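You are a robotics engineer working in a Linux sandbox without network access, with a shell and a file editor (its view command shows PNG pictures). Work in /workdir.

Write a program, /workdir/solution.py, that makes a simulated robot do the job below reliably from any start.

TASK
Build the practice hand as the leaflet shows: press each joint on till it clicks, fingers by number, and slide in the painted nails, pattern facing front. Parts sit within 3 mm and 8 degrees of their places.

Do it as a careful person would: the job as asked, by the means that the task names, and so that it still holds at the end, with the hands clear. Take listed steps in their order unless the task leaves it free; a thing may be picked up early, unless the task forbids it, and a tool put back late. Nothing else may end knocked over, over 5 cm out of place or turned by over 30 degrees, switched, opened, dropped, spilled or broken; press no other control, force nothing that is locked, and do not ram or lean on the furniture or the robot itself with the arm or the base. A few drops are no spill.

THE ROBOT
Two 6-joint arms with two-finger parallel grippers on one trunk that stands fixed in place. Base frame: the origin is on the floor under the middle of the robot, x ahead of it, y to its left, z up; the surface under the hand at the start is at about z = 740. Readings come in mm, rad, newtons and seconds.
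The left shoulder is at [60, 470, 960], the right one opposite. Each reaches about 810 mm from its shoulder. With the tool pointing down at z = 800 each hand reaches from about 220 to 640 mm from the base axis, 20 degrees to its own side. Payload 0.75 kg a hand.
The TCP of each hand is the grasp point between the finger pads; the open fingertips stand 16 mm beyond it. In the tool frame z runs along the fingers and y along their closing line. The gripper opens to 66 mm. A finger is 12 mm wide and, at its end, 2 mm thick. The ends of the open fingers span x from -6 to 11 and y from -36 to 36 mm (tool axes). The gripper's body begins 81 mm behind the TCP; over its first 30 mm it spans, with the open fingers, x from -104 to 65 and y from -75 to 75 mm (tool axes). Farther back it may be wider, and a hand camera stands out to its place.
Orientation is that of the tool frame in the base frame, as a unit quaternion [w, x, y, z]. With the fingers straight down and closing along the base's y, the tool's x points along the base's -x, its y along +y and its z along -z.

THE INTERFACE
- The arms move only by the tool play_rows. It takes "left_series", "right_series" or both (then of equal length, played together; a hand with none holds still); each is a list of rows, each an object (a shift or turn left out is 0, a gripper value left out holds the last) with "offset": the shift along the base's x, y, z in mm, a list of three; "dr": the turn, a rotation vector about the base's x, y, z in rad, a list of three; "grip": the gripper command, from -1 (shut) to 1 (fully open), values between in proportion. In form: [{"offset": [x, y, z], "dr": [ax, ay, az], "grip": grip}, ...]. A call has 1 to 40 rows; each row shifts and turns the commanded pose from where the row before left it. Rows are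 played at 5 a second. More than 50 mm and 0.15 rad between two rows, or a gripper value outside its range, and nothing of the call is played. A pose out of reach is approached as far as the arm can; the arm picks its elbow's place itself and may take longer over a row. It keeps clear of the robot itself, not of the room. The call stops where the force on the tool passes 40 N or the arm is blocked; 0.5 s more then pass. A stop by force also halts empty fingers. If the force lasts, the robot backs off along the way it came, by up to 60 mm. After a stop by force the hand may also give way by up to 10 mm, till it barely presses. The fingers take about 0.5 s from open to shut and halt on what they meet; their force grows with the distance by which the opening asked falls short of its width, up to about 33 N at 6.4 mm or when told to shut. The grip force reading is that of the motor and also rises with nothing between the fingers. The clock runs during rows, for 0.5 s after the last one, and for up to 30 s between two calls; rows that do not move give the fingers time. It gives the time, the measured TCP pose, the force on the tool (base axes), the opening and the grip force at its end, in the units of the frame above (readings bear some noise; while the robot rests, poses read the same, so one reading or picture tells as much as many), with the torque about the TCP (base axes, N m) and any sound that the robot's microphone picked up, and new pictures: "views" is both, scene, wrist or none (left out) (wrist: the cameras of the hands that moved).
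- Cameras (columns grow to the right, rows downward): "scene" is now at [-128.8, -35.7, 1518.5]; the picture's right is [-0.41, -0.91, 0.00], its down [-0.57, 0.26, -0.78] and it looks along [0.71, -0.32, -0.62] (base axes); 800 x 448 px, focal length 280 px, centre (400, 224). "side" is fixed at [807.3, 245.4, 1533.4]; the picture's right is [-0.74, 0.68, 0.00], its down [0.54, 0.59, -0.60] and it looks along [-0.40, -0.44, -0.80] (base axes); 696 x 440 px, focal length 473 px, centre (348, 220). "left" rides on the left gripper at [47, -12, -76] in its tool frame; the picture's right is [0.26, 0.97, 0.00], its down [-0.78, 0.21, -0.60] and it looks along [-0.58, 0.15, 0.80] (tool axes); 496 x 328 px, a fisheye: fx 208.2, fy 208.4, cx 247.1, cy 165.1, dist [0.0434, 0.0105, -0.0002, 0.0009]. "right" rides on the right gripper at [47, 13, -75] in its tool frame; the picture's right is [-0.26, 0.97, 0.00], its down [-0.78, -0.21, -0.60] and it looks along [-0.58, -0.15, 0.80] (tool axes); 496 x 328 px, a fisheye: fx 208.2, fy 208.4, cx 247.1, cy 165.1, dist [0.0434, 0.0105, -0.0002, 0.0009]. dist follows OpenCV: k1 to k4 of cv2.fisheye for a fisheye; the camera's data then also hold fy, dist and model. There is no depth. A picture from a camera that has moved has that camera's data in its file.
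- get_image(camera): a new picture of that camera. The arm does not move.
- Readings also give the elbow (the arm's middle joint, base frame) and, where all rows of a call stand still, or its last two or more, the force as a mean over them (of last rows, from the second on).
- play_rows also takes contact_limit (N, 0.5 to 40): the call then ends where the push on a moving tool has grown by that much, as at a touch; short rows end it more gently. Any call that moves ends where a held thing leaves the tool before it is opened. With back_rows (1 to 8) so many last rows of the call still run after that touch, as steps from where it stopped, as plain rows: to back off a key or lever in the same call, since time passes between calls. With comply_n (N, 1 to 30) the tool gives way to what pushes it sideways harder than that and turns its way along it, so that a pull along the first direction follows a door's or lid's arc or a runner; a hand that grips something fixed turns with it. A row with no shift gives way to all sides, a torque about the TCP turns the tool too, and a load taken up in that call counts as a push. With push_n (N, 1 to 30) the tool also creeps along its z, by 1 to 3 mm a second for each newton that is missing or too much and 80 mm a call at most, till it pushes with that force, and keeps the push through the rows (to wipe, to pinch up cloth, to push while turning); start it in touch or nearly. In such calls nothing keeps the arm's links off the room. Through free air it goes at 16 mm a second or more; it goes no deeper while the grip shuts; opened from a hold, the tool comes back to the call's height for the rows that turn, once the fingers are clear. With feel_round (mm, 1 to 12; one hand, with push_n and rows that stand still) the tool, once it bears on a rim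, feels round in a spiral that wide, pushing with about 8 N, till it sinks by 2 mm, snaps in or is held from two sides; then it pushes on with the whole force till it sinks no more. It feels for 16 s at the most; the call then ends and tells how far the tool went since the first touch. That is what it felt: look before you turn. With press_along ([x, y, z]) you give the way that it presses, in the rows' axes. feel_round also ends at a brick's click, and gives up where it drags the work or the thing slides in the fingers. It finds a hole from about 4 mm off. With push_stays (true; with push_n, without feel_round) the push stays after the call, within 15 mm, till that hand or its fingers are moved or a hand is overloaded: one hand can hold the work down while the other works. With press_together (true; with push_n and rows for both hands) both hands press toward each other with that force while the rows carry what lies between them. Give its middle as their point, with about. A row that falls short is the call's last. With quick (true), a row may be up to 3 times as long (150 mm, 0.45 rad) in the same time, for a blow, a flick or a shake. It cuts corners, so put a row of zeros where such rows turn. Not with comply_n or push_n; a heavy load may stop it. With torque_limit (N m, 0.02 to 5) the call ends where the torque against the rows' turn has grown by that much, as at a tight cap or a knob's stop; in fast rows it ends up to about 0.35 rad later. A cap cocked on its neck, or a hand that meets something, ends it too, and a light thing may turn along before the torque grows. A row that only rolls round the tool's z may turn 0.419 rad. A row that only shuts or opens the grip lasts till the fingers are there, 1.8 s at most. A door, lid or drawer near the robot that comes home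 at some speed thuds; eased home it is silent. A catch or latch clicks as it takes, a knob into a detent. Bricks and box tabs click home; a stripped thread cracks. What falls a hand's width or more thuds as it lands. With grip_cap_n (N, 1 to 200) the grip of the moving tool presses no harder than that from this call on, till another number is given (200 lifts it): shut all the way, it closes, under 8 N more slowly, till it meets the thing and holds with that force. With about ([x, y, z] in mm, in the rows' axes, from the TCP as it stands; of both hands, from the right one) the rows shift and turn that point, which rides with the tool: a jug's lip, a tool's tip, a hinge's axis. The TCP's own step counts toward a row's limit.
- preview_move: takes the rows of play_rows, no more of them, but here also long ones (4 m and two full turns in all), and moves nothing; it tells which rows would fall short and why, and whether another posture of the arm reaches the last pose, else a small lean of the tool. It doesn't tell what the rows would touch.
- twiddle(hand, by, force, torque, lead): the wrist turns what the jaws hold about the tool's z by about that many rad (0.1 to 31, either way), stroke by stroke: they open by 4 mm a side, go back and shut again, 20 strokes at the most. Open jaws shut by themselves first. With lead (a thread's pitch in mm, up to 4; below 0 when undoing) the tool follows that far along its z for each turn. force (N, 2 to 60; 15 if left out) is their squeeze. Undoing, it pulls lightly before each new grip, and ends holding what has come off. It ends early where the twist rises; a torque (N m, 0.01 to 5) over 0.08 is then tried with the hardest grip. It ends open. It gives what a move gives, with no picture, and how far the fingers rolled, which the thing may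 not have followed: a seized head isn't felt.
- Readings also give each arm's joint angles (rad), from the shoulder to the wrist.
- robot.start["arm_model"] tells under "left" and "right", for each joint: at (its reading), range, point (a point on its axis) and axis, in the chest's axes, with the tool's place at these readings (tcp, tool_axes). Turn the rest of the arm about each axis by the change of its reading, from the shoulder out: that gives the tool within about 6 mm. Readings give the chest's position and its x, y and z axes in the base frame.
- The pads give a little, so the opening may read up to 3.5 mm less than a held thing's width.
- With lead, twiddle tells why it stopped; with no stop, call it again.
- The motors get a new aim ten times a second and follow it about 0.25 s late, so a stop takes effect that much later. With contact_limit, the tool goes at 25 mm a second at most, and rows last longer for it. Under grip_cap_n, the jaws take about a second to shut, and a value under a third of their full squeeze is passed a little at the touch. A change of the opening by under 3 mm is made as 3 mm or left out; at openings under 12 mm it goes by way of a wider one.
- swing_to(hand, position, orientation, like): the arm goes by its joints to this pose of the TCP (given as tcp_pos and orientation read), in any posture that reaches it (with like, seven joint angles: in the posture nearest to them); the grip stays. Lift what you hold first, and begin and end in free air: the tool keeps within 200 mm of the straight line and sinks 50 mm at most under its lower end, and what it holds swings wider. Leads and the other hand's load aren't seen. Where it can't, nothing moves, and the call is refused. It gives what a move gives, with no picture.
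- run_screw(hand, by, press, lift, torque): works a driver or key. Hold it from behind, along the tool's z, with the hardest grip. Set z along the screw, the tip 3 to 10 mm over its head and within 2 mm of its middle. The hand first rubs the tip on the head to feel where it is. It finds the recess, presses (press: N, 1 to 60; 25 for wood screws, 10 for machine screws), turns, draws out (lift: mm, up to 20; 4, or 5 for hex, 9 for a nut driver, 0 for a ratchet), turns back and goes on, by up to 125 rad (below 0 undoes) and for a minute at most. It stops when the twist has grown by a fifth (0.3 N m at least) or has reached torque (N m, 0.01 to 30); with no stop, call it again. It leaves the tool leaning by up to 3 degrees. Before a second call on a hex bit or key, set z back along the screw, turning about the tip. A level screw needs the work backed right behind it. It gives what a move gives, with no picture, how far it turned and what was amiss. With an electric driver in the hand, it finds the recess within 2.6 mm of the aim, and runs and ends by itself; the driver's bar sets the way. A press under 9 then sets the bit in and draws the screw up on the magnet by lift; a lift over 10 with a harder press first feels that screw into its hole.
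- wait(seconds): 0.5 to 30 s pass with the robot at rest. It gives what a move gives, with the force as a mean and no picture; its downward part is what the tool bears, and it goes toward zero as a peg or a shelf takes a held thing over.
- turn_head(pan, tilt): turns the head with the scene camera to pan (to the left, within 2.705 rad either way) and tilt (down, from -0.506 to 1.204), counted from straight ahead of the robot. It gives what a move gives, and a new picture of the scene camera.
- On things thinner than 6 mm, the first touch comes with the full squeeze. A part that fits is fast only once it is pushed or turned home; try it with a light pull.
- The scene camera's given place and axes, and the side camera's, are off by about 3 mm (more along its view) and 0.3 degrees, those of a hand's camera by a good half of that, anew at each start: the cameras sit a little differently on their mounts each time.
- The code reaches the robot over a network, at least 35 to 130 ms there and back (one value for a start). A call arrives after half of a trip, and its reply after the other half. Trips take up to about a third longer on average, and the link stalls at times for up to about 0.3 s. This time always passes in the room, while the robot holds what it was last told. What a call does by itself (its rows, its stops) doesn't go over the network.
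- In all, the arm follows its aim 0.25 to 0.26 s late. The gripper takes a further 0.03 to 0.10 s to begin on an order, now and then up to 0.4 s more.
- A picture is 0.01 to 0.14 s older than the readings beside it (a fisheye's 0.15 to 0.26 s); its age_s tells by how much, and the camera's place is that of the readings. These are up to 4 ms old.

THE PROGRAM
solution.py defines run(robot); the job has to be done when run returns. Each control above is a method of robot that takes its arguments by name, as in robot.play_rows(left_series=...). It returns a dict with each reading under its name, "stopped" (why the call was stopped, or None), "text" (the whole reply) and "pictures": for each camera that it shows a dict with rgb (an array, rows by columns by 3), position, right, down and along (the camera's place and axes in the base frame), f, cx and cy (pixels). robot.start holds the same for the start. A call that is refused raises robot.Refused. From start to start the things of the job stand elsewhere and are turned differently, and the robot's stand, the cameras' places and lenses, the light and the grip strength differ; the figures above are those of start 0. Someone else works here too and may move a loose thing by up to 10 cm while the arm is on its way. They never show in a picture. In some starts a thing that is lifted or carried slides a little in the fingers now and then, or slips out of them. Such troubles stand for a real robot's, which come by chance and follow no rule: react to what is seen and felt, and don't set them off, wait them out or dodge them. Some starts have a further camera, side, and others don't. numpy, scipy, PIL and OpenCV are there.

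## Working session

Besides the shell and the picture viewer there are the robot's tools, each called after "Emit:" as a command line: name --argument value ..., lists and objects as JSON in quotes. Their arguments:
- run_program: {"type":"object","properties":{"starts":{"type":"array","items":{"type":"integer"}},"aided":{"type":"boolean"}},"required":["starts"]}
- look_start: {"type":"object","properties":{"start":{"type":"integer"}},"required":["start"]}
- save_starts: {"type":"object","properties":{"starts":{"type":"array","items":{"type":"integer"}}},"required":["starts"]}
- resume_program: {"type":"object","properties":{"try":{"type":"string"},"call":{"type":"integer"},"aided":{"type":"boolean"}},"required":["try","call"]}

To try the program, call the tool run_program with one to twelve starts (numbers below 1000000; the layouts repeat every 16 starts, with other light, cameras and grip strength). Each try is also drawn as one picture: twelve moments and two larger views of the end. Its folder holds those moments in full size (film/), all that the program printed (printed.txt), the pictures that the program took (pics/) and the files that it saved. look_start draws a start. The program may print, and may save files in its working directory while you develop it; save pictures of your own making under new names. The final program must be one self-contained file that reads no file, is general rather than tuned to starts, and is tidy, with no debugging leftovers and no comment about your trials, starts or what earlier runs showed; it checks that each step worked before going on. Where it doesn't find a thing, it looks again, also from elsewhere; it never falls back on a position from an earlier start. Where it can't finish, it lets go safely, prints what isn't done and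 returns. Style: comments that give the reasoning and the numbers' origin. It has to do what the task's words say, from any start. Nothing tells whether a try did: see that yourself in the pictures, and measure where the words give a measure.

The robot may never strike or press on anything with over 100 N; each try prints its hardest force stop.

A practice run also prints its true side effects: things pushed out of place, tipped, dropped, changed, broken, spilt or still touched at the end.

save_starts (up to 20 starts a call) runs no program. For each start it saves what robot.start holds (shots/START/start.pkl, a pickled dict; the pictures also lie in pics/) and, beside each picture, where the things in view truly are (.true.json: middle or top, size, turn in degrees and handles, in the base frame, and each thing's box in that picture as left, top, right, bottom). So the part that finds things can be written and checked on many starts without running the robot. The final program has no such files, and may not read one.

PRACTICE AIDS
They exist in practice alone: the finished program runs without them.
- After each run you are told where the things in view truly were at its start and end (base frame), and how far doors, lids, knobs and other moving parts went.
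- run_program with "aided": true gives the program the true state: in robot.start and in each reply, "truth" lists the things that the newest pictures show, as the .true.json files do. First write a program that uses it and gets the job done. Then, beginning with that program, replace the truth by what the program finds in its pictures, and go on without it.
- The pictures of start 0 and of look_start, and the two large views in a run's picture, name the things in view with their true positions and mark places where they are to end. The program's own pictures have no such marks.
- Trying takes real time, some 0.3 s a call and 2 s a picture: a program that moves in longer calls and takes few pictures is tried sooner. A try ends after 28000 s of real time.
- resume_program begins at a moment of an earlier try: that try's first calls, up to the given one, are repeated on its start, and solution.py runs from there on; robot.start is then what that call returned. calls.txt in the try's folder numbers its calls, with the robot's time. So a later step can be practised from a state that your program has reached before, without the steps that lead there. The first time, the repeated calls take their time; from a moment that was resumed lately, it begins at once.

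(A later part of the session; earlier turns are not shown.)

```bash
cd /workdir; cat src/e_clearance.py src/f_parts.py
```

```text
# ---------------------------------------------------------------- keeping clear

# The hand behind its jaws, in tool axes: rail, camera mount, housing and wrist. The rail is as
# the robot's description gives it; the corners of the next two were felt by touching the table.
HAND_BODY = [block(*box, 'robot') for box in ((-40, 40, -75, 75, -111, -81), (30, 65, -32, 32, -115, -85),
                                              (-104, -40, -25, 25, -145, -96), (-36, 36, -36, 36, -235, -111))]
FOREARM_BODY = block(-35, 35, -35, 35, -FOREARM, 0, 'robot')
FOREARM_POINTS = FOREARM_BODY.cloud(30)
JAW_ROOM = 9.    # the jaws open by so much more than a part's width
# Grades of room: beside and under the jaws, beside and under the rest (mm), and the cost of having no more.
GRADES = ((6, 2, 20, 12, 0.), (3.5, 2, 13, 8, 0.3), (2, 1.5, 8, 5, 1.), (0.8, 0.5, 5, 3, 3.))


@functools.lru_cache(None)
def hand_points(opening, coarse=False):
    """Points on the jaws and on the rest of the hand."""
    jaws = [solid.cloud(pitch * (5 if coarse else 1)) + [0, side * opening / 2, 0]
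            for side in (1, -1) for solid, pitch in zip(jaw_shapes(side), (6, 2.5))]
    jaws += [solid.points + [0, side * opening / 2, 0] for side in (1, -1) for solid in jaw_shapes(side)]
    body = [solid.cloud(40 if coarse else 10) for solid in HAND_BODY] + [solid.points for solid in HAND_BODY]
    return np.vstack(jaws), np.vstack(body)


@functools.lru_cache(None)
def arm_points():
    """Points on hand and forearm, close enough together to leave no holes in a relief."""
    return np.vstack([solid.cloud(5) for solid in HAND_BODY]), FOREARM_BODY.cloud(5)


def arm_cloud(arm):
    hand, forearm = arm_points()
    return np.vstack([apply(arm.tool.pose, hand), apply(links(arm.hand, arm.q)[2], forearm)]
                     + [apply(jaw.world(), jaw.cloud(3)) for jaw in arm.jaws])


class Relief:
    """The height of all that a hand has to keep off, on a grid.

    What is clear of it at one height is clear all the way up, so hands come and go from above.
    """
    CELL, CORNER, SIZE = 1.5, np.array([-50., -700.]), (700, 930)

    def __init__(self, floor, clouds=()):
        self.tops = {0: floor.astype(np.float32)}
        for points in clouds:
            np.maximum.at(self.tops[0].ravel(), self.cells(points), points[:, Z].astype(np.float32))

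    @classmethod
    def places(cls):
        rows, columns = grid(*map(np.arange, cls.SIZE))
        return (np.c_[rows, columns] + 0.5) * cls.CELL + cls.CORNER

    def cells(self, points):
        row, column = (np.clip((points[..., k] - self.CORNER[k]) / self.CELL, 0, self.SIZE[k] - 1).astype(np.int32)
                       for k in (X, Y))
        return row * self.SIZE[1] + column

    def top(self, beside):
        """The highest thing within so many mm of each cell."""
        if beside not in self.tops:
            steps = np.arange(-int(beside / self.CELL + 0.5), int(beside / self.CELL + 0.5) + 1) * self.CELL
            self.tops[beside] = cv2.dilate(self.tops[0], np.uint8(np.hypot(steps, steps[:, None]) <= beside + 0.75))
        return self.tops[beside].ravel()

    def gaps(self, poses, points, besides):
        """For each margin and pose, the least height of points that ride with the pose."""
        found = [np.zeros((len(besides), 0))]
        for first in range(0, len(poses), 500):
            some = poses[first:first + 500].astype(np.float32)
            placed = points.astype(np.float32) @ np.swapaxes(some[:, :3, :3], 1, 2) + some[:, None, :3, 3]
            cells = self.cells(placed)
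            found.append([(placed[..., Z] - self.top(beside)[cells]).min(1) for beside in besides])
        return np.hstack(found)

    def cost(self, poses, opening, coarse=False):
        """The cost of each pose of the tool by its grade of room."""
        beside_jaws, under_jaws, beside_body, under_body, costs = np.array(GRADES).T
        if coarse:    # few points need wide margins
            beside_jaws, beside_body = [12] * len(GRADES), [20] * len(GRADES)
        jaws, body = hand_points(opening, coarse)
        clear = ((self.gaps(poses, jaws, beside_jaws) >= under_jaws[:, None])
                 & (self.gaps(poses, body, beside_body) >= under_body[:, None]))
        return np.where(clear, costs[:, None], np.inf).min(0)


class Trouble(Exception):
    """A step that didn't work out; it may be tried anew."""


def way_to(arm, pose, relief, load, at_least=0.):
    """Joint angles for going up, across and down to over a pose, as low as is safe but at_least so high.

    load holds the points of what the hand carries.
    """
    points = np.vstack(hand_points(round(arm.width), True) + (load,))
    margin = 13    # long moves arrive up to 8 mm off

    def room(q):
        q = np.asarray(q)
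        forearm = relief.gaps(links(arm.hand, q)[2], FOREARM_POINTS, [margin])[0]
        return np.minimum(relief.gaps(arm.pose_at(q), points, [margin])[0], forearm)

    def rise(start, least):
        """Straight up till the hand is clear or the arm at its limits."""
        heights = least + np.arange(0, 160, 10.)
        q = arm.joints_for(shift(z=heights) @ start)
        q = q[:max(1, int(np.cumprod(spare(q) > -0.12).sum()))]
        clear = np.nonzero(room(q) >= margin)[0]
        return q[:clear[0] + 1] if len(clear) else q

    up, down = rise(arm.tool.pose, 0), rise(pose, at_least)
    up = up - up[0] + arm.q
    # Turning joint 2 back lifts the whole arm; bending joint 3 as well draws it in.
    detours = [np.array([0, -back, bend, 0, 0, 0]) for back, bend in (
        (0, 0), (0.1, 0), (0.22, 0), (0.35, 0.25), (0.5, 0.2), (0.7, 0.6), (1, 0.8))]
    best, best_room = None, 3.
    for a, b in sorted(itertools.product(detours, detours), key=lambda pair: norm(pair[0]) + norm(pair[1])):
        corners = [up[-1], up[-1] + a, down[-1] + b, down[-1]]
        steps = np.vstack([np.linspace(p, q, int(np.abs(q - p).max() / 0.04) + 2) for p, q in zip(corners, corners[1:])])
        least = room(steps).min() if spare(steps).min() > -0.15 else -np.inf
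        if least > best_room:
            best, best_room = corners, least
        if least >= min(margin, room([up[-1], down[-1]]).min()) - 2:
            break
    if best is None:
        raise Trouble('no clear way for the %s hand' % arm.hand)
    return list(up[1:]) + [q for q, before in zip(best[1:], best) if norm(q - before) > 0]


# ---------------------------------------------------------------- parts and their grasps

PAD_MIDDLE = 3.5    # of the pointed pads, along the tool's x
# pose: of the tool in the part's axes; pressing: the cost of pressing the part on so;
# loose: good only for moving a lying part, as it may turn in the jaws.
GRASP = np.dtype([('pose', float, (4, 4)), ('width', float), ('pressing', float), ('loose', bool)])
TILTS = (0, 15, 30, 37, 45, 52, 60, 75, 90, 105, 120, 135)
AROUND = np.arange(0, 360, 15)


def grasp_family(width, azimuths, tilts, heights, depths, x=0., askew=0., pressing=0.):
    """Grasps across a part's axis, or askew to it; depth is how far along the jaws the axis lies.

    Pressing wants the camera on the low side, where it sees the joint, and a deep, low, steep grip.
    """
    azimuth, tilt, roll, height, depth = grid(azimuths, tilts, (0, 180), heights, depths)
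    grasps = np.zeros(len(tilt), GRASP)
    grasps['pose'] = (shift(x, 0, height) @ turn(Z, rad(azimuth)) @ turn(X, rad(askew)) @ leaning(0, tilt, roll)
                      @ shift(-PAD_MIDDLE, 0, -depth))
    cost = pressing + ((tilt - 25) / 40) ** 2 + roll * tilt / 3000 + (depth - min(depths)) / 8 + (height - min(heights)) / 40
    grasps['pressing'] = np.where((tilt <= 80) & (askew == 0), cost, np.inf)
    grasps['width'], grasps['loose'] = width, askew != 0
    return grasps


def shapes_of(kind, number):
    if kind in ('finger', 'nail'):
        return {'finger': finger_shapes, 'nail': nail_shapes}[kind](number)
    return {'cuff': cuff_shapes, 'palm': palm_shapes, 'tip': tip_shapes}[kind]()


@functools.lru_cache(None)
def grasps_of(kind, length):
    if kind == 'cuff':
        families = [grasp_family(41.6, (0, 180), TILTS, (13,), (8,)),
                    grasp_family(57.4, (90, 270), TILTS, (13,), (8,), pressing=0.7)]
    elif kind == 'palm':
        families = [grasp_family(27.5, (0, 180), TILTS[:7], (68,), (4,), x, pressing=abs(x) / 10) for x in (-25, 0, 25)]
        families.append(grasp_family(56.3, (90, 270), TILTS[4:], (11,), (8,), pressing=np.inf))
    elif kind == 'nail':
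        families = [grasp_family(2, (0, 180), TILTS[:8] + (68,), (32,), (10,)),
                    grasp_family(11, (90, 270), TILTS[:9] + (68,), (32,), (10,), pressing=1.5)]
    else:
        families = [grasp_family(18.3, AROUND, TILTS, (14, 20) if length < 40 else (14, 22, length - 18), (5, 11))]
        families += [grasp_family(23, AROUND, (37, 45, 52, 60, 75, 105, 120, 128, 135, 143), (16,), (11,), askew=askew)
                     for askew in (-22, 22)]
        if kind == 'tip':
            families.append(grasp_family(length, AROUND, (90,), (length / 2,), (11,), askew=90))
    grasps = np.concatenate(families)
    if kind == 'palm':    # the only part that is large enough to reach the hand or its camera
        hand = np.vstack([hand_points(OPEN)[1], (47, 0, -70)])
        solids = Frame(None, None, palm_shapes()).solids
        room = [min(solid.distance(apply(pose, hand)).min() for solid in solids) for pose in grasps['pose']]
        grasps = grasps[np.array(room) > 10]
    return grasps


class Part(Frame):
    """A part of the kit, wherever it is."""

    def __init__(self, kind, number, pose):
        super().__init__(pose, None, shapes_of(kind, number))
        self.kind, self.number = kind, number
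        self.name = kind + (' %d' % number if number else '')
        self.round = kind in ('finger', 'tip')
        self.length = max(solid.points[:, Z].max() for solid in self.solids)
        self.grasps = grasps_of(kind, self.length)
        self.fixed = False    # pressed on for good

    def middle(self):
        return apply(self.world(), (0, 0, self.length / 2))

    def rests(self):
        """Poses in which it may be put down on a level top at the origin."""
        lying = shift(z=8.6) @ turn(X, np.pi / 2) @ shift(z=-self.length / 2)
        return [np.eye(4), lying] if self.round else [np.eye(4)]


# ---------------------------------------------------------------- choosing grasps

REGRASP = 2.5    # the cost of putting a part down and taking it anew


def holding_cost(arm, places, grasps, relief, coarse=False):
    """For each pose of a part and each grasp, the cost of taking or leaving it there: by joints and room."""
    upward = np.einsum('pi,gij->pgj', places[:, Z, :3], grasps['pose'][:, :3, :3])    # in the tool's axes
    standing = np.abs(places[:, Z, Z, None]) > 0.7
    # Slanting jaws would tip a standing part, and past 17 degrees the lower one can't get under a lying one.
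    place, grasp = np.nonzero((np.abs(upward[..., Y]) < 0.3) & (upward[..., Z] < -0.15) & ~(standing & grasps['loose']))
    costs = np.full(upward.shape[:2], np.inf)
    if len(place):
        tools = places[place] @ grasps['pose'][grasp]
        left = spare(arm.joints_for(tools))
        if not coarse:
            left = np.minimum(left, spare(arm.joints_for(shift(z=45) @ tools)) + 0.05)
        for width in np.unique(grasps['width']):
            these = (left > 0) & (grasps['width'][grasp] == width)
            costs[place[these], grasp[these]] = (1.5 * np.clip(1 - left[these] / 0.25, 0, 1) ** 2
                                                 + relief.cost(tools[these], min(width + JAW_ROOM, OPEN), coarse))
    return costs + 8 * upward[..., Y] ** 2 + grasps['loose']


def pressing_cost(arm, seat, grasps, relief):
    """The same for pressing a part on; near a straight wrist the force readings go wild."""
    costs = grasps['pressing'].copy()
    some = np.isfinite(costs)
    if some.any():
        costs[some] += (holding_cost(arm, seat[None], grasps[some], relief)[0]
                        + 4 * np.clip(0.6 - arm.joints_for(seat @ grasps['pose'][some])[:, 4], 0, 1))
    return costs


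class Plan:
    """The cheapest way to bring a part to its seat, by way of the given resting poses if need be."""

    def __init__(self, arms, part, seat, rests, relief):
        self.arms, self.part, self.seat, self.rests, self.relief = arms, part, seat, rests, relief
        self.pressing = np.array([pressing_cost(arm, seat, part.grasps, relief) for arm in arms])
        self.onward, self.rest_values = self.pressing, None

    def value_rests(self):
        """What each resting pose costs from there on, with up to two more regrasps."""
        if self.rest_values is None:
            resting = np.array([holding_cost(arm, self.rests, self.part.grasps, self.relief, True) for arm in self.arms])
            for _ in range(3):
                self.rest_values = REGRASP + (resting + self.onward[:, None]).min((0, 2))
                self.onward = np.minimum(self.pressing, (resting + self.rest_values[:, None]).min(1))

    def first_grasp(self, shunned=()):
        """Cost, arm and grasp for taking the part where it is; shunned are tool poses that failed."""
        place, grasps = self.part.world(), self.part.grasps
        taking = np.array([holding_cost(arm, place[None], grasps, self.relief)[0] for arm in self.arms])
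        for pose in shunned:
            off = untwist(inv(pose) @ place @ grasps['pose'])
            taking += 2 * ((norm(off[:, :3], axis=1) < 20) & (norm(off[:, 3:], axis=1) < 0.35))
        if (taking + self.pressing).min() > REGRASP + 0.5:
            self.value_rests()
        total = taking + self.onward
        arm, grasp = np.unravel_index(total.argmin(), total.shape)
        return total.min(), self.arms[arm], grasps[grasp:grasp + 1].copy()

    def destination(self, arm, grasp):
        """Where to bring the part as it lies in the jaws: the seat, or else a resting pose."""
        direct = pressing_cost(arm, self.seat, grasp, self.relief)[0]
        if np.isfinite(direct) and self.rest_values is None:
            return self.seat
        self.value_rests()
        total = holding_cost(arm, self.rests, grasp, self.relief)[:, 0] + self.rest_values
        if not np.isfinite(min(direct, total.min())):
            raise Trouble('nowhere to bring the %s' % self.part.name)
        return self.seat if direct <= total.min() else self.rests[total.argmin()]
```

```bash
cd /workdir; cat src/g_bench.py src/h_hands.py; cat dev/rig.py
```

```text
# ---------------------------------------------------------------- what is on the bench

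def note(*things):
    print(' ', *[t if isinstance(t, str) else np.round(np.array(t) * ([1, 1, 1, 57.3, 57.3, 57.3] if np.size(t) == 6 else 1), 1) for t in things])


def describe(M):
    z = M[:3, 2]
    return 'az%d t%d%s%s' % (np.degrees(np.arctan2(z[1], z[0])), np.degrees(np.arccos(np.clip(-z[2], -1, 1))) + .5, 'H' if M[2, 0] > 0.05 else '', 's' if abs(M[2, 1]) > .1 else '')


def sliding(mm):
    """What is known of a thing that may have slid so far on a level top."""
    return spread((mm, mm, 0.02), (0.02, 0.02, mm))


class Bench:
    """The arms, the kit and what else stands near it, as far as they have been seen."""

    def __init__(self, robot):
        self.robot = robot
        self.arms = [Arm(robot, hand) for hand in SIDE]
        self.board = Frame(np.eye(4), None, board_shapes())
        self.stand = Frame(np.eye(4), self.board, stand_shapes())
        self.parts = []
        self.floor = None

    def held(self, arm):
        return next((part for part in self.parts if part.parent is arm.tool), None)

    def landmarks(self):
        return [self.board, self.stand] + [part for part in self.parts if part.fixed and part.kind != 'cuff']

    def other(self, arm):
        return self.arms[arm is self.arms[0]]

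    def relief(self, without=None, arm=None):
        """All there is but for one part, and one of the arms if it is given."""
        bodies = [body for body in [self.board, self.stand] + self.parts if body is not without]
        return Relief(self.floor, [apply(body.world(), body.cloud(1.2)) for body in bodies]
                      + ([arm_cloud(arm)] if arm else []))

    def view(self, arm):
        return View(arm.picture(), arm.camera, [self.board, self.stand] + self.parts + arm.jaws + self.other(arm).jaws)

    def look(self, arm, stand_within=0.5):
        """Takes a picture and fits the tool's pose to it, and that of the stand, which may have slid."""
        view, before, known = self.view(arm), arm.tool.pose, len(arm.sightings)
        if known:
            free = {arm.tool: spread(6, 2) if known < 6 else spread(1.5, 0.5), self.stand: sliding(stand_within)}
            fit = Fit([view], self.landmarks(), free, *(((8, 5, 3, 2), 16) if known < 6 else ((6, 4, 3, 2), 0)))
        else:
            # Before its first picture the wrist may be some 4 degrees off, more than one fit can find.
            fits = []
            for roll, spin in ((0, 0), (1, 0), (-1, 0), (0, 1), (0, -1), (1, -1), (-1, 1)):
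                arm.tool.pose = arm.pose_at(arm.q + [0, 0, 0, 0.07 * roll, 0, 0.07 * spin])
                fits.append((Fit([view], self.landmarks(), {arm.tool: spread(12, 4)}, (10, 6, 4, 2), 30), arm.tool.pose))
                if fits[-1][0].share() > 0.75:
                    break
            fit, arm.tool.pose = max(fits, key=lambda pair: pair[0].hits.sum())
        self.seen(arm, view, fit, before)
        if fit.share() > 0.5:
            arm.learn(fit.information(arm.tool))
        else:
            arm.tool.pose = before
        return view

    def locate(self, views, part, prior, search):
        """Fits a part to a view; it stays as it was unless most of its outline is found."""
        before = part.pose
        fit = Fit(views, [part], {part: prior}, (6, 4, 3, 2), search)
        self.seen(None, views, fit, inv(before) @ part.pose)
        if fit.share() < 0.55:
            part.pose = before
        return fit.share() >= 0.55

    def seen(self, *a):
        pass


# ---------------------------------------------------------------- taking, putting down and pressing on

PARKED = np.array([0., -0.55, 2.1, 0., 1.4, 0.])    # folded, straight ahead of the shoulder
LOOKING_HEIGHT = 35.


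def aimed(arm, point, distance, azimuth, tilt, roll=0):
    """Poses of the tool in which its camera has a point in the part of the picture that is free of the jaws."""
    sight = unit(np.array([-0.3, -0.12 * SIDE[arm.hand], 0.95]))
    return shift(*point) @ leaning(azimuth, tilt, roll) @ shift(*-(arm.mount[:3, 3] + np.multiply.outer(distance, sight)).T)


class Hands(Bench):
    """What the hands do with one part."""

    def travel(self, arm, pose, at_least=0.):
        """Goes to over a pose; the other arm first gets out of the way."""
        self.park(self.other(arm))
        self.go(arm, pose, at_least)

    def park(self, arm):
        if np.abs(arm.q - PARKED).max() > 0.2:
            self.go(arm, arm.pose_at(PARKED))

    def go(self, arm, pose, at_least=0.):
        held = self.held(arm)
        load = apply(held.pose, held.cloud(4)) if held else np.zeros((0, 3))
        path = way_to(arm, pose, self.relief(held, self.other(arm)), load, at_least)
        if path and not arm.follow(path):
            raise Trouble('the %s hand was stopped on its way' % arm.hand)

    def pick(self, part, arm, grasp):
        width = grasp['width'][0]
        self.travel(arm, part.world() @ grasp['pose'][0], LOOKING_HEIGHT)
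        if arm.width < OPEN - 5:
            arm.grip(OPEN)
        if not self.locate([self.look(arm)], part, spread((2, 2, 0.7), (3, 3, 5), part.world()), 12):
            raise Trouble('the %s is not where it was' % part.name)
        goal = part.world() @ grasp['pose'][0]
        arm.glide(shift(z=14) @ goal, opening=width + JAW_ROOM)
        arm.lower((0, 0, 0), goal[:3, 3], 1.5, (0.45, 0.6, 1))
        arm.grip(0)
        note('gripped', arm.width, step_between(goal, arm.tool.pose), arm.force)
        if abs(arm.width - width) > 4:
            raise Trouble('the jaws missed the %s' % part.name)
        part.attach(arm.tool)
        # The jaws bring the part to their middle.
        pad = apply(grasp['pose'][0], (0, 0, 0))
        part.pose = shift(y=-apply(part.pose, pad)[Y]) @ part.pose
        arm.glide(shift(z=20) @ arm.tool.pose)

    def locate_load(self, views, part):
        """Fits how the part lies in the jaws; it may have slid along them or swung between them."""
        return (self.locate(views, part, spread((1.5, 0.5, 1.5), (4, 5, 4), part.pose), 0)
                or self.locate(views, part, spread((5, 0.5, 5), (4, 15, 4), part.pose), 24))

    def watch(self, arm, point):
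        """Brings the other hand's camera to where it sees a point at right angles to this one's."""
        watcher = self.other(arm)
        azimuth, tilt, distance = grid(np.arange(-90, 91, 15), (22, 35, 48, 60), (140, 160, 185, 220))
        tools = aimed(watcher, point, distance, azimuth, tilt)
        sights = unit(point - apply_each(tools, watcher.mount[:3, 3]))
        left = spare(watcher.joints_for(tools))
        costs = (np.where(left > 0, distance / 60, np.inf) + 2 * np.abs(sights[:, Z])
                 + 4 * (sights @ unit(point - arm.camera.world()[:3, 3])) ** 2)
        relief = self.relief(None, arm)
        jaws, body = hand_points(OPEN)
        for k in np.argsort(costs)[:np.isfinite(costs).sum()]:
            if relief.gaps(tools[k:k + 1], np.vstack([jaws, body]), [22])[0, 0] > 14:
                note('watch', describe(tools[k]), distance[k])
                self.go(watcher, tools[k])
                if watcher.width < OPEN - 5:
                    watcher.grip(OPEN)
                return watcher
        raise Trouble('no place to watch from')

    def look_at_joint(self, arm, part, parent):
        """Fits the held part and what it goes onto to the pictures of both hands."""
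        watcher = self.other(arm)
        views = [self.look(watcher, 2), self.view(arm)]
        before = part.world()
        if not self.locate_load(views, part):
            raise Trouble('the %s is not in the jaws as it was' % part.name)
        free = {arm.tool: spread(1, 0.3), watcher.tool: spread(0.7, 0.25), self.stand: sliding(0.5),
                part: spread((1.5, 0.5, 1.5), (4, 5, 4), part.pose)}
        if parent is not self.stand:
            free[parent] = spread(0.2, 0.4)
        fit = Fit(views, self.landmarks() + [part], free, (6, 4, 3, 2))
        arm.believe()
        self.seen(arm, views, fit, arm.tool.pose)

    def put_down(self, part, arm, place):
        self.travel(arm, place @ inv(part.pose), 20)
        self.locate_load([self.look(arm)], part)
        goal = place @ inv(part.pose)
        arm.glide(shift(z=12) @ goal)
        arm.lower((0, 0, 0), goal[:3, 3] - 0.5 * UP, 5, (0.6, 1))
        note('put', step_between(place, part.world()), arm.force)
        self.release(part, arm, None)
        part.pose = place

    def mount(self, part, parent, seat, entry):
        relief = self.relief(part)
        plan = Plan(self.arms, part, parent.world() @ seat, self.rests(part, relief), relief)
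        for _ in range(4):
            cost, arm, grasp = plan.first_grasp()
            note(part.name, arm.hand, cost, describe(part.world() @ grasp['pose'][0]), grasp['pose'][0][:3, 3])
            self.pick(part, arm, grasp)
            place = plan.destination(arm, grasp)
            if place is plan.seat:
                break
            self.put_down(part, arm, place)
        clicked = self.press(part, arm, parent, seat, entry)
        self.release(part, arm, parent)
        note('clicked', clicked, untwist(inv(seat) @ part.pose))
        part.pose = seat
        view = self.look(self.other(arm), 3)
        self.locate([view], part, spread(2, 3), 0)
        part.fixed = True
        if clicked:
            part.pose = seat
        return clicked

    def rests(self, part, relief):
        spots = [(x, y) for x in (345, 390) for y in (40, -60, -160, -260)
                 if relief.gaps(shift(x, y, 741)[None], np.zeros((1, 3)), [20])[0, 0] > 0]
        return np.array([shift(x, y, 740) @ turn(Z, a) @ m for x, y in spots for a in rad(AROUND) for m in part.rests()])

    def align(self, part, arm, parent, seat, entry):
        """Brings the held part to just over where it starts to slide on; entry is how far it slides."""
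        def hover():
            return parent.world() @ seat @ shift(z=entry + 16)

        self.travel(arm, hover() @ inv(part.pose))
        arm.glide(hover() @ inv(part.pose))
        self.watch(arm, apply(hover(), (0, 0, -10)))
        for k in range(3):
            if k:
                arm.glide(hover() @ inv(part.pose))
            self.look_at_joint(arm, part, parent)
            miss = step_between(part.world(), hover())
            note('miss', miss)
            if norm(miss[:3]) < 5 and norm(miss[3:]) < rad(2):
                break
        arm.lower(part.pose[:3, 3], apply(parent.world() @ seat, (0, 0, entry + 5)))
        self.look_at_joint(arm, part, parent)
        note('check', step_between(parent.world() @ seat, part.world()))

    def press(self, part, arm, parent, seat, entry):
        def height():
            return apply(inv(parent.world() @ seat), arm.at(foot))

        self.align(part, arm, parent, seat, entry)
        foot = part.pose[:3, 3]
        arm.clicked = False
        pads = apply(part.pose, (0, 0, apply(inv(part.pose), (PAD_MIDDLE, 0, 8))[Z]))
        arm.brace()
        arm.nudge(apply(parent.world() @ seat, (0, 0, entry - 3)) - arm.at(foot), foot)
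        note('entered', height(), arm.force)
        while 4 < height()[Z] < entry - 1:
            was = height()[Z]
            arm.nudge(-min(was - 1, 12) * UP, foot)
            note('slid', height(), arm.force)
            if was - height()[Z] < 2:
                break
        # The push has to point into the stand's foot, or the stand tips over its rim.
        middle = self.stand.world()[:3, 3]
        outward = (arm.at(pads) - middle) * [1, 1, 0]
        way = unit(middle + outward * min(1, 40 / (norm(outward) + 1e-9)) - arm.at(pads))
        for force in range(3, 5 if part.kind in ('cuff', 'nail') else 34, 3):
            if arm.clicked or not arm.bear(pads, force * way):
                break
            note('bear', force, height(), arm.force, step_between(parent.world() @ seat, part.world())[3:] * 57.3)
        arm.ease(pads)
        note('eased', height(), arm.force)
        return arm.clicked or part.kind in ('cuff', 'nail')

    def release(self, part, arm, parent):
        part.attach(parent)
        arm.grip(arm.width + JAW_ROOM + 3)
        arm.glide(shift(z=25) @ arm.tool.pose)
from dbg import *
from t17 import true_parts,floor_map
import sol
class Rig(Hands):
    k=0;save=True;loud=False
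    def seen(s,arm,view,fit,before):
        s.k+=arm is not None
        V=view if isinstance(view,list) else [view]
        pickle.dump([(np.uint8(v.image),v.focal,v.centre,v.fisheye,v.frame.world(),[(getattr(b,'name','board' if b is s.board else 'stand' if b is s.stand else 'jaw%d'%(1 if b.solids[0].middle[1]>0 else -1)),b.world(),b in fit.bodies or b in s.landmarks()) for b in v.bodies]) for v in V],open('vw%03d.pkl'%s.k,'wb'))
        if s.loud or (arm is None and fit.share()<.7): note('look %d %s'%(s.k,arm.hand) if arm else '   locate',' '.join('%s %d/%d(%.1f)'%(getattr(b,'name','fix').replace(' ',''),h,t,w) for b,h,t,w in zip(fit.bodies,fit.hits,fit.tried,fit.swelling) if t),step_between(before,arm.tool.pose) if arm else untwist(before))
        if s.save: cv2.imwrite('ov%03d.png'%s.k,np.hstack([draw(v,list(dict.fromkeys(s.landmarks()+fit.bodies))) for v in (view if isinstance(view,list) else [view])]))
    def from_truth(s,st):
        s.board.pose=shift(543,-98 if st%16==0 else -48,748)@turn(Z,rad(-90));s.parts=true_parts(st)
        if st==4: s.parts.append(Part('tip',0,shift(511,-362,750)@turn(Z,rad(59))@turn(X,rad(90))@shift(z=-18)))
        s.floor=floor_map(s.board.pose,max(170,max(p.middle()[0] for p in s.parts)-543+25))
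    def tour(s,arm):
        T={'right':((520,-150,260,10,5,0),(530,-120,240,60,25,0),(540,-250,220,-20,15,0),(520,-200,230,100,25,0),(560,-200,220,30,35,0),(500,-260,230,20,10,-120),(530,-60,230,30,40,0),(520,-220,220,60,10,100)),
           'left':((520,60,260,-10,5,0),(530,20,260,-60,25,0),(540,100,240,20,15,0),(520,60,250,-100,25,0),(560,0,240,-30,35,0),(520,100,250,-20,10,120),(530,-60,250,-45,50,0),(520,80,240,-60,10,-100))}
        for x,y,dist,az,tilt,roll in T[arm.hand]:
            M=aimed(arm,(x,y,750),dist,az,tilt,roll)
            if spare(arm.joints_for(M))<0: print('LIMIT',x,y);continue
            s.travel(arm,M);s.look(arm)
        print(arm.errors/TOLERANCES)
    def dump(s,name='state'):
        r=s.robot;s.call=r.n
        for a in s.arms+[s]: a.robot=None
        pickle.dump(s,open(name+'.pkl','wb'));print('saved',name,'at call',r.n)
        for a in s.arms+[s]: a.robot=r
        pickle.dump(r.log,open('log.pkl','wb'))
    def get(s,kind,n=0):
        return [p for p in s.parts if p.kind==kind and p.number==n]
    def truth(s,arm=None):
        r=s.robot.get_image(camera='scene')
        return r.get('truth')
def resume(robot,path):
    robot=Spy(robot);s=pickle.load(open('/workdir/runs/'+path,'rb'));robot.n=s.call
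    for a in s.arms+[s]: a.robot=robot
    return s
KIND={'cuff':'cuff','palm':'palm','fingertip':'tip','finger':'finger','thumb':'finger','nail':'nail'}
def true_pose(t):
    return shift(*t['centre'])@turn(Z,rad(t['yaw']))@turn(X,rad(t['tilt']))@shift(15.6 if 'palm' in t['name'] else 0,0,-t['size'][2]/2)
def all_truth(w):
    T=[]
    for c in ('scene','side'):
        try: T+=w.robot.get_image(camera=c).get('truth') or []
        except w.robot.Refused: pass
    return list({(t['name'],tuple(t['centre'])):t for t in T}.values())
def refind(w,part):
    T=[t for t in all_truth(w) if KIND.get(t['name'].split()[-1])==part.kind and abs(t['size'][2]-part.length)<2.5]
    T=[t for t in T if all(norm(p.middle()-t['centre'])>8 for p in w.parts if p is not part)]
    t=min(T,key=lambda t:norm(part.middle()-t['centre']));part.parent=None;part.pose=true_pose(t);print('refound',t['centre'],t['yaw'],t['tilt'])
def show_truth(w,*names):
    for t in all_truth(w):
        if any(n in t['name'] for n in names) and (t['centre'][2]>772 or 'stand' in t['name'] or 'cuff' in t['name']) and abs(t['centre'][1]+48)<90: print('  T',t['name'],t['centre'],t['yaw'],t['tilt'],t['foot_top_z'])
def mount(w,part,*a):
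    for _ in range(2):
        try: return w.mount(part,*a)
        except Trouble as e:
            print('TROUBLE',e)
            if 'not where' not in str(e): raise
            w.go(w.arms[0],w.arms[0].pose_at(PARKED));w.go(w.arms[1],w.arms[1].pose_at(PARKED));refind(w,part)

def refresh(w):
    for p in w.parts:
        q=Part(p.kind,p.number,p.pose);p.grasps,p.shapes,p.solids,p.clouds,p.length=q.grasps,q.shapes,q.solids,{},q.length
    for b,f in ((w.board,board_shapes),(w.stand,stand_shapes)):
        q=Frame(b.pose,None,f());b.shapes,b.solids,b.clouds=q.shapes,q.solids,{}
def zoom(v,point,bodies=None,half=30,scale=8):
    u=v.pixels(np.array([point]))[0];return draw(v,bodies,scale,(u[0]-half,u[1]-half,u[0]+half,u[1]+half),2.)
```

```bash
cd /workdir; cat solution.py; cat dev/dbg.py; cat dev/t17.py; cat tools/mont.py; ls runs | tail -20; ls shots; ls shots/4; ls runs/033_start4
```

```text
import sys; sys.path.insert(0,'/workdir/dev')
from rig import *
def run(robot):
    w=resume(robot,'028_start4/f1.pkl');R,L=w.arms;refresh(w)
    f4=w.get('finger',4)[0];f4.pose=shift(*PALM_SEAT[4])@turn(Z,rad(3))
    p=min(w.get('tip'),key=lambda p:norm(p.middle()[:2]-(538,-238)))
    ok=mount(w,p,f4,shift(z=FINGER_LENGTH[4]),9.5);show_truth(w,'stand','finger');w.dump('t4')
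    I=[];n=w.get('nail',2)[0]
    for body,pt,views in ((p,(0,-3,24),((100,0,-12),(100,15,10),(100,20,30),(100,90,0),(100,45,30))),(n,(0,0,25),((105,0,40),(105,90,40),(105,0,0),(110,0,-25),(110,45,30)))):
        P=apply(body.world(),pt)
        for d,az,t in views:
            M=aimed(R,P,d,az,t)
            if spare(R.joints_for(M))<0 or not np.isfinite(w.relief().cost(M[None],OPEN)[0]): print('skip',d,az,t);continue
            w.travel(R,M);R.grip(OPEN);R.glide(M);v=w.look(R,2);w.locate([v],body,spread(1,2),0);I.append(zoom(v,P,None,32 if body is p else 48,12 if body is p else 8)[::2,::2])
    mont(I,'/workdir/v/a.png',4);w.dump('t4b')
import sys,pickle,time,json,os,glob
sys.path.insert(0,'/workdir/dev');sys.path.insert(0,'/workdir/tools')
from sol import *
import sol
from mont import mont
np.set_printoptions(precision=2,suppress=True,linewidth=220)
class Spy:
    def __init__(s,robot): s._r=robot;s.start=robot.start;s.Refused=robot.Refused;s.n=0;s.log=[];s.truth=None;s.t=0
    def __getattr__(s,k):
        if k.startswith('__'): raise AttributeError(k)
        def f(**kw):
            t=time.time();r=getattr(s._r,k)(**kw);s.n+=1;s.t+=time.time()-t
            ex=[l for l in r['text'].split('\n') if l and not l.startswith(('left_','right_','time_s','chest','head','left joints','right joints','truth','stops so far'))]
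            ex=[l[:110] for l in ex if not l.startswith('pictures')]
            if ex or r.get('stopped'): print(f'   [{s.n}] TEXT',ex)
            if r.get('truth'): s.truth=r['truth']
            s.log.append((s.n,k,kw,{a:b for a,b in r.items() if a!='pictures'}));return r
        return f
def draw(view,bodies,scale=2,box=None,gap=3.):
    im=cv2.resize((255*(view.image[:,:,::-1]/255)**.8).astype(np.uint8),None,fx=scale,fy=scale,interpolation=cv2.INTER_CUBIC)
    S=view.outline(bodies,gap) if bodies else None
    if S:
        off,w=view.find_edges(S,2)
        for u,o,ww in zip(S['pixel'],off,w):
            col=(0,255,0) if abs(o)<.6 and ww>0 else (0,0,255) if ww>0 else (255,100,0)
            cv2.circle(im,tuple(np.round(((u+.5)*scale-.5)*4).astype(int)),3 if scale<4 else 5,col,-1,cv2.LINE_AA,2)
    if box is not None:
        p=int(200*scale);im=np.pad(im,((p,p),(p,p),(0,0)));b=[int(x*scale)+p for x in box];im=im[b[1]:b[3],b[0]:b[2]]
    return np.ascontiguousarray(im[::-1,::-1]) if view.fisheye is not None else im
def truth_of(start):
    th={}
    for f in glob.glob(f'/workdir/shots/{start%16}/pics/*.true.json'):
        for t in json.load(open(f))['things']: th[(t['name'],tuple(t['centre']))]=t
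    return list(th.values())
def pic_file(path):
    p=json.load(open(path[:-4]+'.json'));p={k:(np.array(v) if isinstance(v,list) else v) for k,v in p.items()};p['rgb']=cv2.imread(path)[:,:,::-1].copy();return p
from dbg import *
class Fake:
    def __init__(s,st): s.start=pickle.load(open(f'/workdir/shots/{st}/start.pkl','rb'))
def true_parts(st):
    P=[];N={53:2,57:4,44:5,62:3,37:1};col={-158:4,-198:3,-238:1,-278:5,-318:2}
    for t in truth_of(st):
        k=t['name'].split()[-1];c=t['centre'];L=t['size'][2]
        kind={'cuff':'cuff','palm':'palm','fingertip':'tip','finger':'finger','thumb':'finger','nail':'nail'}.get(k)
        if not kind: continue
        n=N[int(L)] if kind=='finger' else col[int(c[1])+(50 if st%16==0 else 0)] if kind=='nail' else 0
        M=shift(*c)@turn(Z,rad(t['yaw']))@turn(X,rad(t['tilt']))@shift(15.6 if kind=='palm' else 0,0,-L/2)
        P.append(Part(kind,n,M))
    return P
PL=Relief.places()
def floor_map(B,far):
    loc=apply(inv(B),np.c_[PL,0*PL[:,0]]);f=np.where((np.abs(loc[:,0])<300)&(np.abs(loc[:,1])<105),748.,740.)
    f=np.maximum(f,740+2*(loc[:,1]-far));f[PL[:,0]<175]=893;f[(PL[:,0]>555)&(PL[:,1]<-405)]=np.maximum(810,f[(PL[:,0]>555)&(PL[:,1]<-405)]);f[PL[:,1]<-590]=1500
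    return f.reshape(Relief.SIZE)
CL={}
def cloud(b):
    k=getattr(b,'name',id(b))
    if k not in CL: CL[k]=np.vstack([s.cloud(1.2) for s in b.solids if s.radius<250])
    return apply(b.world(),CL[k])
def seats(B):
    cuff=B@shift(z=16.4);palm=cuff@shift(z=22);S=[('cuff',0,cuff),('palm',0,palm)]
    S+=[('finger',n,palm@shift(*PALM_SEAT[n])) for n in range(1,6)]
    S+=[('tip',0,palm@shift(*PALM_SEAT[n])@shift(z=FINGER_LENGTH[n])) for n in range(1,6)]
    S+=[('nail',n,palm@shift(*PALM_SEAT[n])@shift(0,-3.2,FINGER_LENGTH[n]+11)) for n in range(1,6)]
    return S
def desc(M):
    z=M[:3,2];return 'az%d t%d%s%s'%(np.degrees(np.arctan2(z[1],z[0])),np.degrees(np.arccos(-z[2]))+.5,'H' if M[2,0]>0.05 else '','s' if abs(M[2,1])>.1 else '')
if __name__=='__main__':
  for st in map(int,sys.argv[1:]):
    r=Fake(st);arms=[Arm(r,h) for h in SIDE];B=shift(543,-98 if st==0 else -48,748)@turn(Z,rad(-90))
    board=Frame(B,None,board_shapes());stand=Frame(B,None,stand_shapes());P=true_parts(st);CL.clear()
    far=max(170,max(p.middle()[0] for p in P)-543+25);floor=floor_map(B,far);print('== start',st,len(P))
    for kind,n,seat in seats(B):
        C=[p for p in P if p.kind==kind and p.number==n and not p.fixed]
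        if not C:
            p=Part(kind,n,seat);p.fixed=True;P.append(p);continue
        p=min(C,key=lambda p:p.middle()[0]);t=time.time();txt=''
        rel=Relief(floor,[cloud(b) for b in [board,stand]+P if b is not p])
        spots=[(x,y) for x in(345,390) for y in(40,-60,-160,-260) if rel.gaps(shift(x,y,741)[None],np.zeros((1,3)),[20])[0,0]>0]
        rests=np.array([shift(x,y,740)@turn(Z,a)@m for x,y in spots for a in rad(np.arange(0,360,15)) for m in p.rests()]) if kind!='nail' else np.array([B@shift(*c)@turn(Z,a) for c in RACK_SLOTS for a in (0,np.pi)])
        plan=Plan(arms,p,seat,rests,rel);c0=p.middle()
        for hop in range(4):
            c,arm,G=plan.first_grasp();g=G['pose'][0]
            if not np.isfinite(c): txt+=' NONE';break
            d=plan.destination(arm,G);txt+=' | %.1f %s %s > %s'%(c,arm.hand[0]+('*%d'%G['width'][0] if G['loose'][0] else ''),desc(p.pose@g),desc(d@g));p.pose=d
            if d is seat: break
            txt+=' @%d,%d'%tuple(p.middle()[:2])
        p.pose=seat;p.fixed=True
        if st==4 or (kind!='nail' and txt.count('|')>2) or 'NONE' in txt: print(p.name,c0[:2].round(),txt,'%.1fs'%(time.time()-t))
import sys,cv2,numpy as np
def mont(files,out,cols=2,scale=1.0,crop=None,label=True):
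    ims=[]
    for f in files:
        im=cv2.imread(f) if isinstance(f,str) else f
        if crop: im=im[crop[1]:crop[3],crop[0]:crop[2]]
        im=cv2.resize(im,None,fx=scale,fy=scale,interpolation=cv2.INTER_CUBIC)
        if label and isinstance(f,str): cv2.putText(im,f[-28:],(2,12),0,0.4,(0,255,255),1)
        ims.append(im)
    h=max(i.shape[0] for i in ims);w=max(i.shape[1] for i in ims)
    rows=(len(ims)+cols-1)//cols
    M=np.zeros((rows*h,cols*w,3),np.uint8)
    for k,i in enumerate(ims): M[k//cols*h:k//cols*h+i.shape[0],k%cols*w:k%cols*w+i.shape[1]]=i
    cv2.imwrite(out,M)
if __name__=='__main__':
    import argparse
    p=argparse.ArgumentParser();p.add_argument('out');p.add_argument('files',nargs='+');p.add_argument('-c',type=int,default=2);p.add_argument('-s',type=float,default=1);p.add_argument('--crop',type=int,nargs=4)
    a=p.parse_args();mont(a.files,a.out,a.c,a.s,a.crop)
015_start4
016_start4
017_start4
018_start4
018_start9
019_start9
020_start4
021_start4
022_start4
023_start4
024_start4
025_start4
026_start4
027_start4
028_start4
029_start4
030_start4
031_start4
032_start4
033_start4
0
1
10
11
12
13
14
15
2
3
4
5
6
7
8
9
pics
start.pkl
calls.txt
film
film.png
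log.pkl
ov044.png
ov045.png
ov046.png
ov047.png
ov048.png
ov049.png
ov050.png
ov051.png
ov052.png
ov053.png
ov054.png
pics
printed.txt
solution.py
t4.pkl
t4b.pkl
vw044.pkl
vw045.pkl
vw046.pkl
vw047.pkl
vw048.pkl
vw049.pkl
vw050.pkl
vw051.pkl
vw052.pkl
vw053.pkl
vw054.pkl
```

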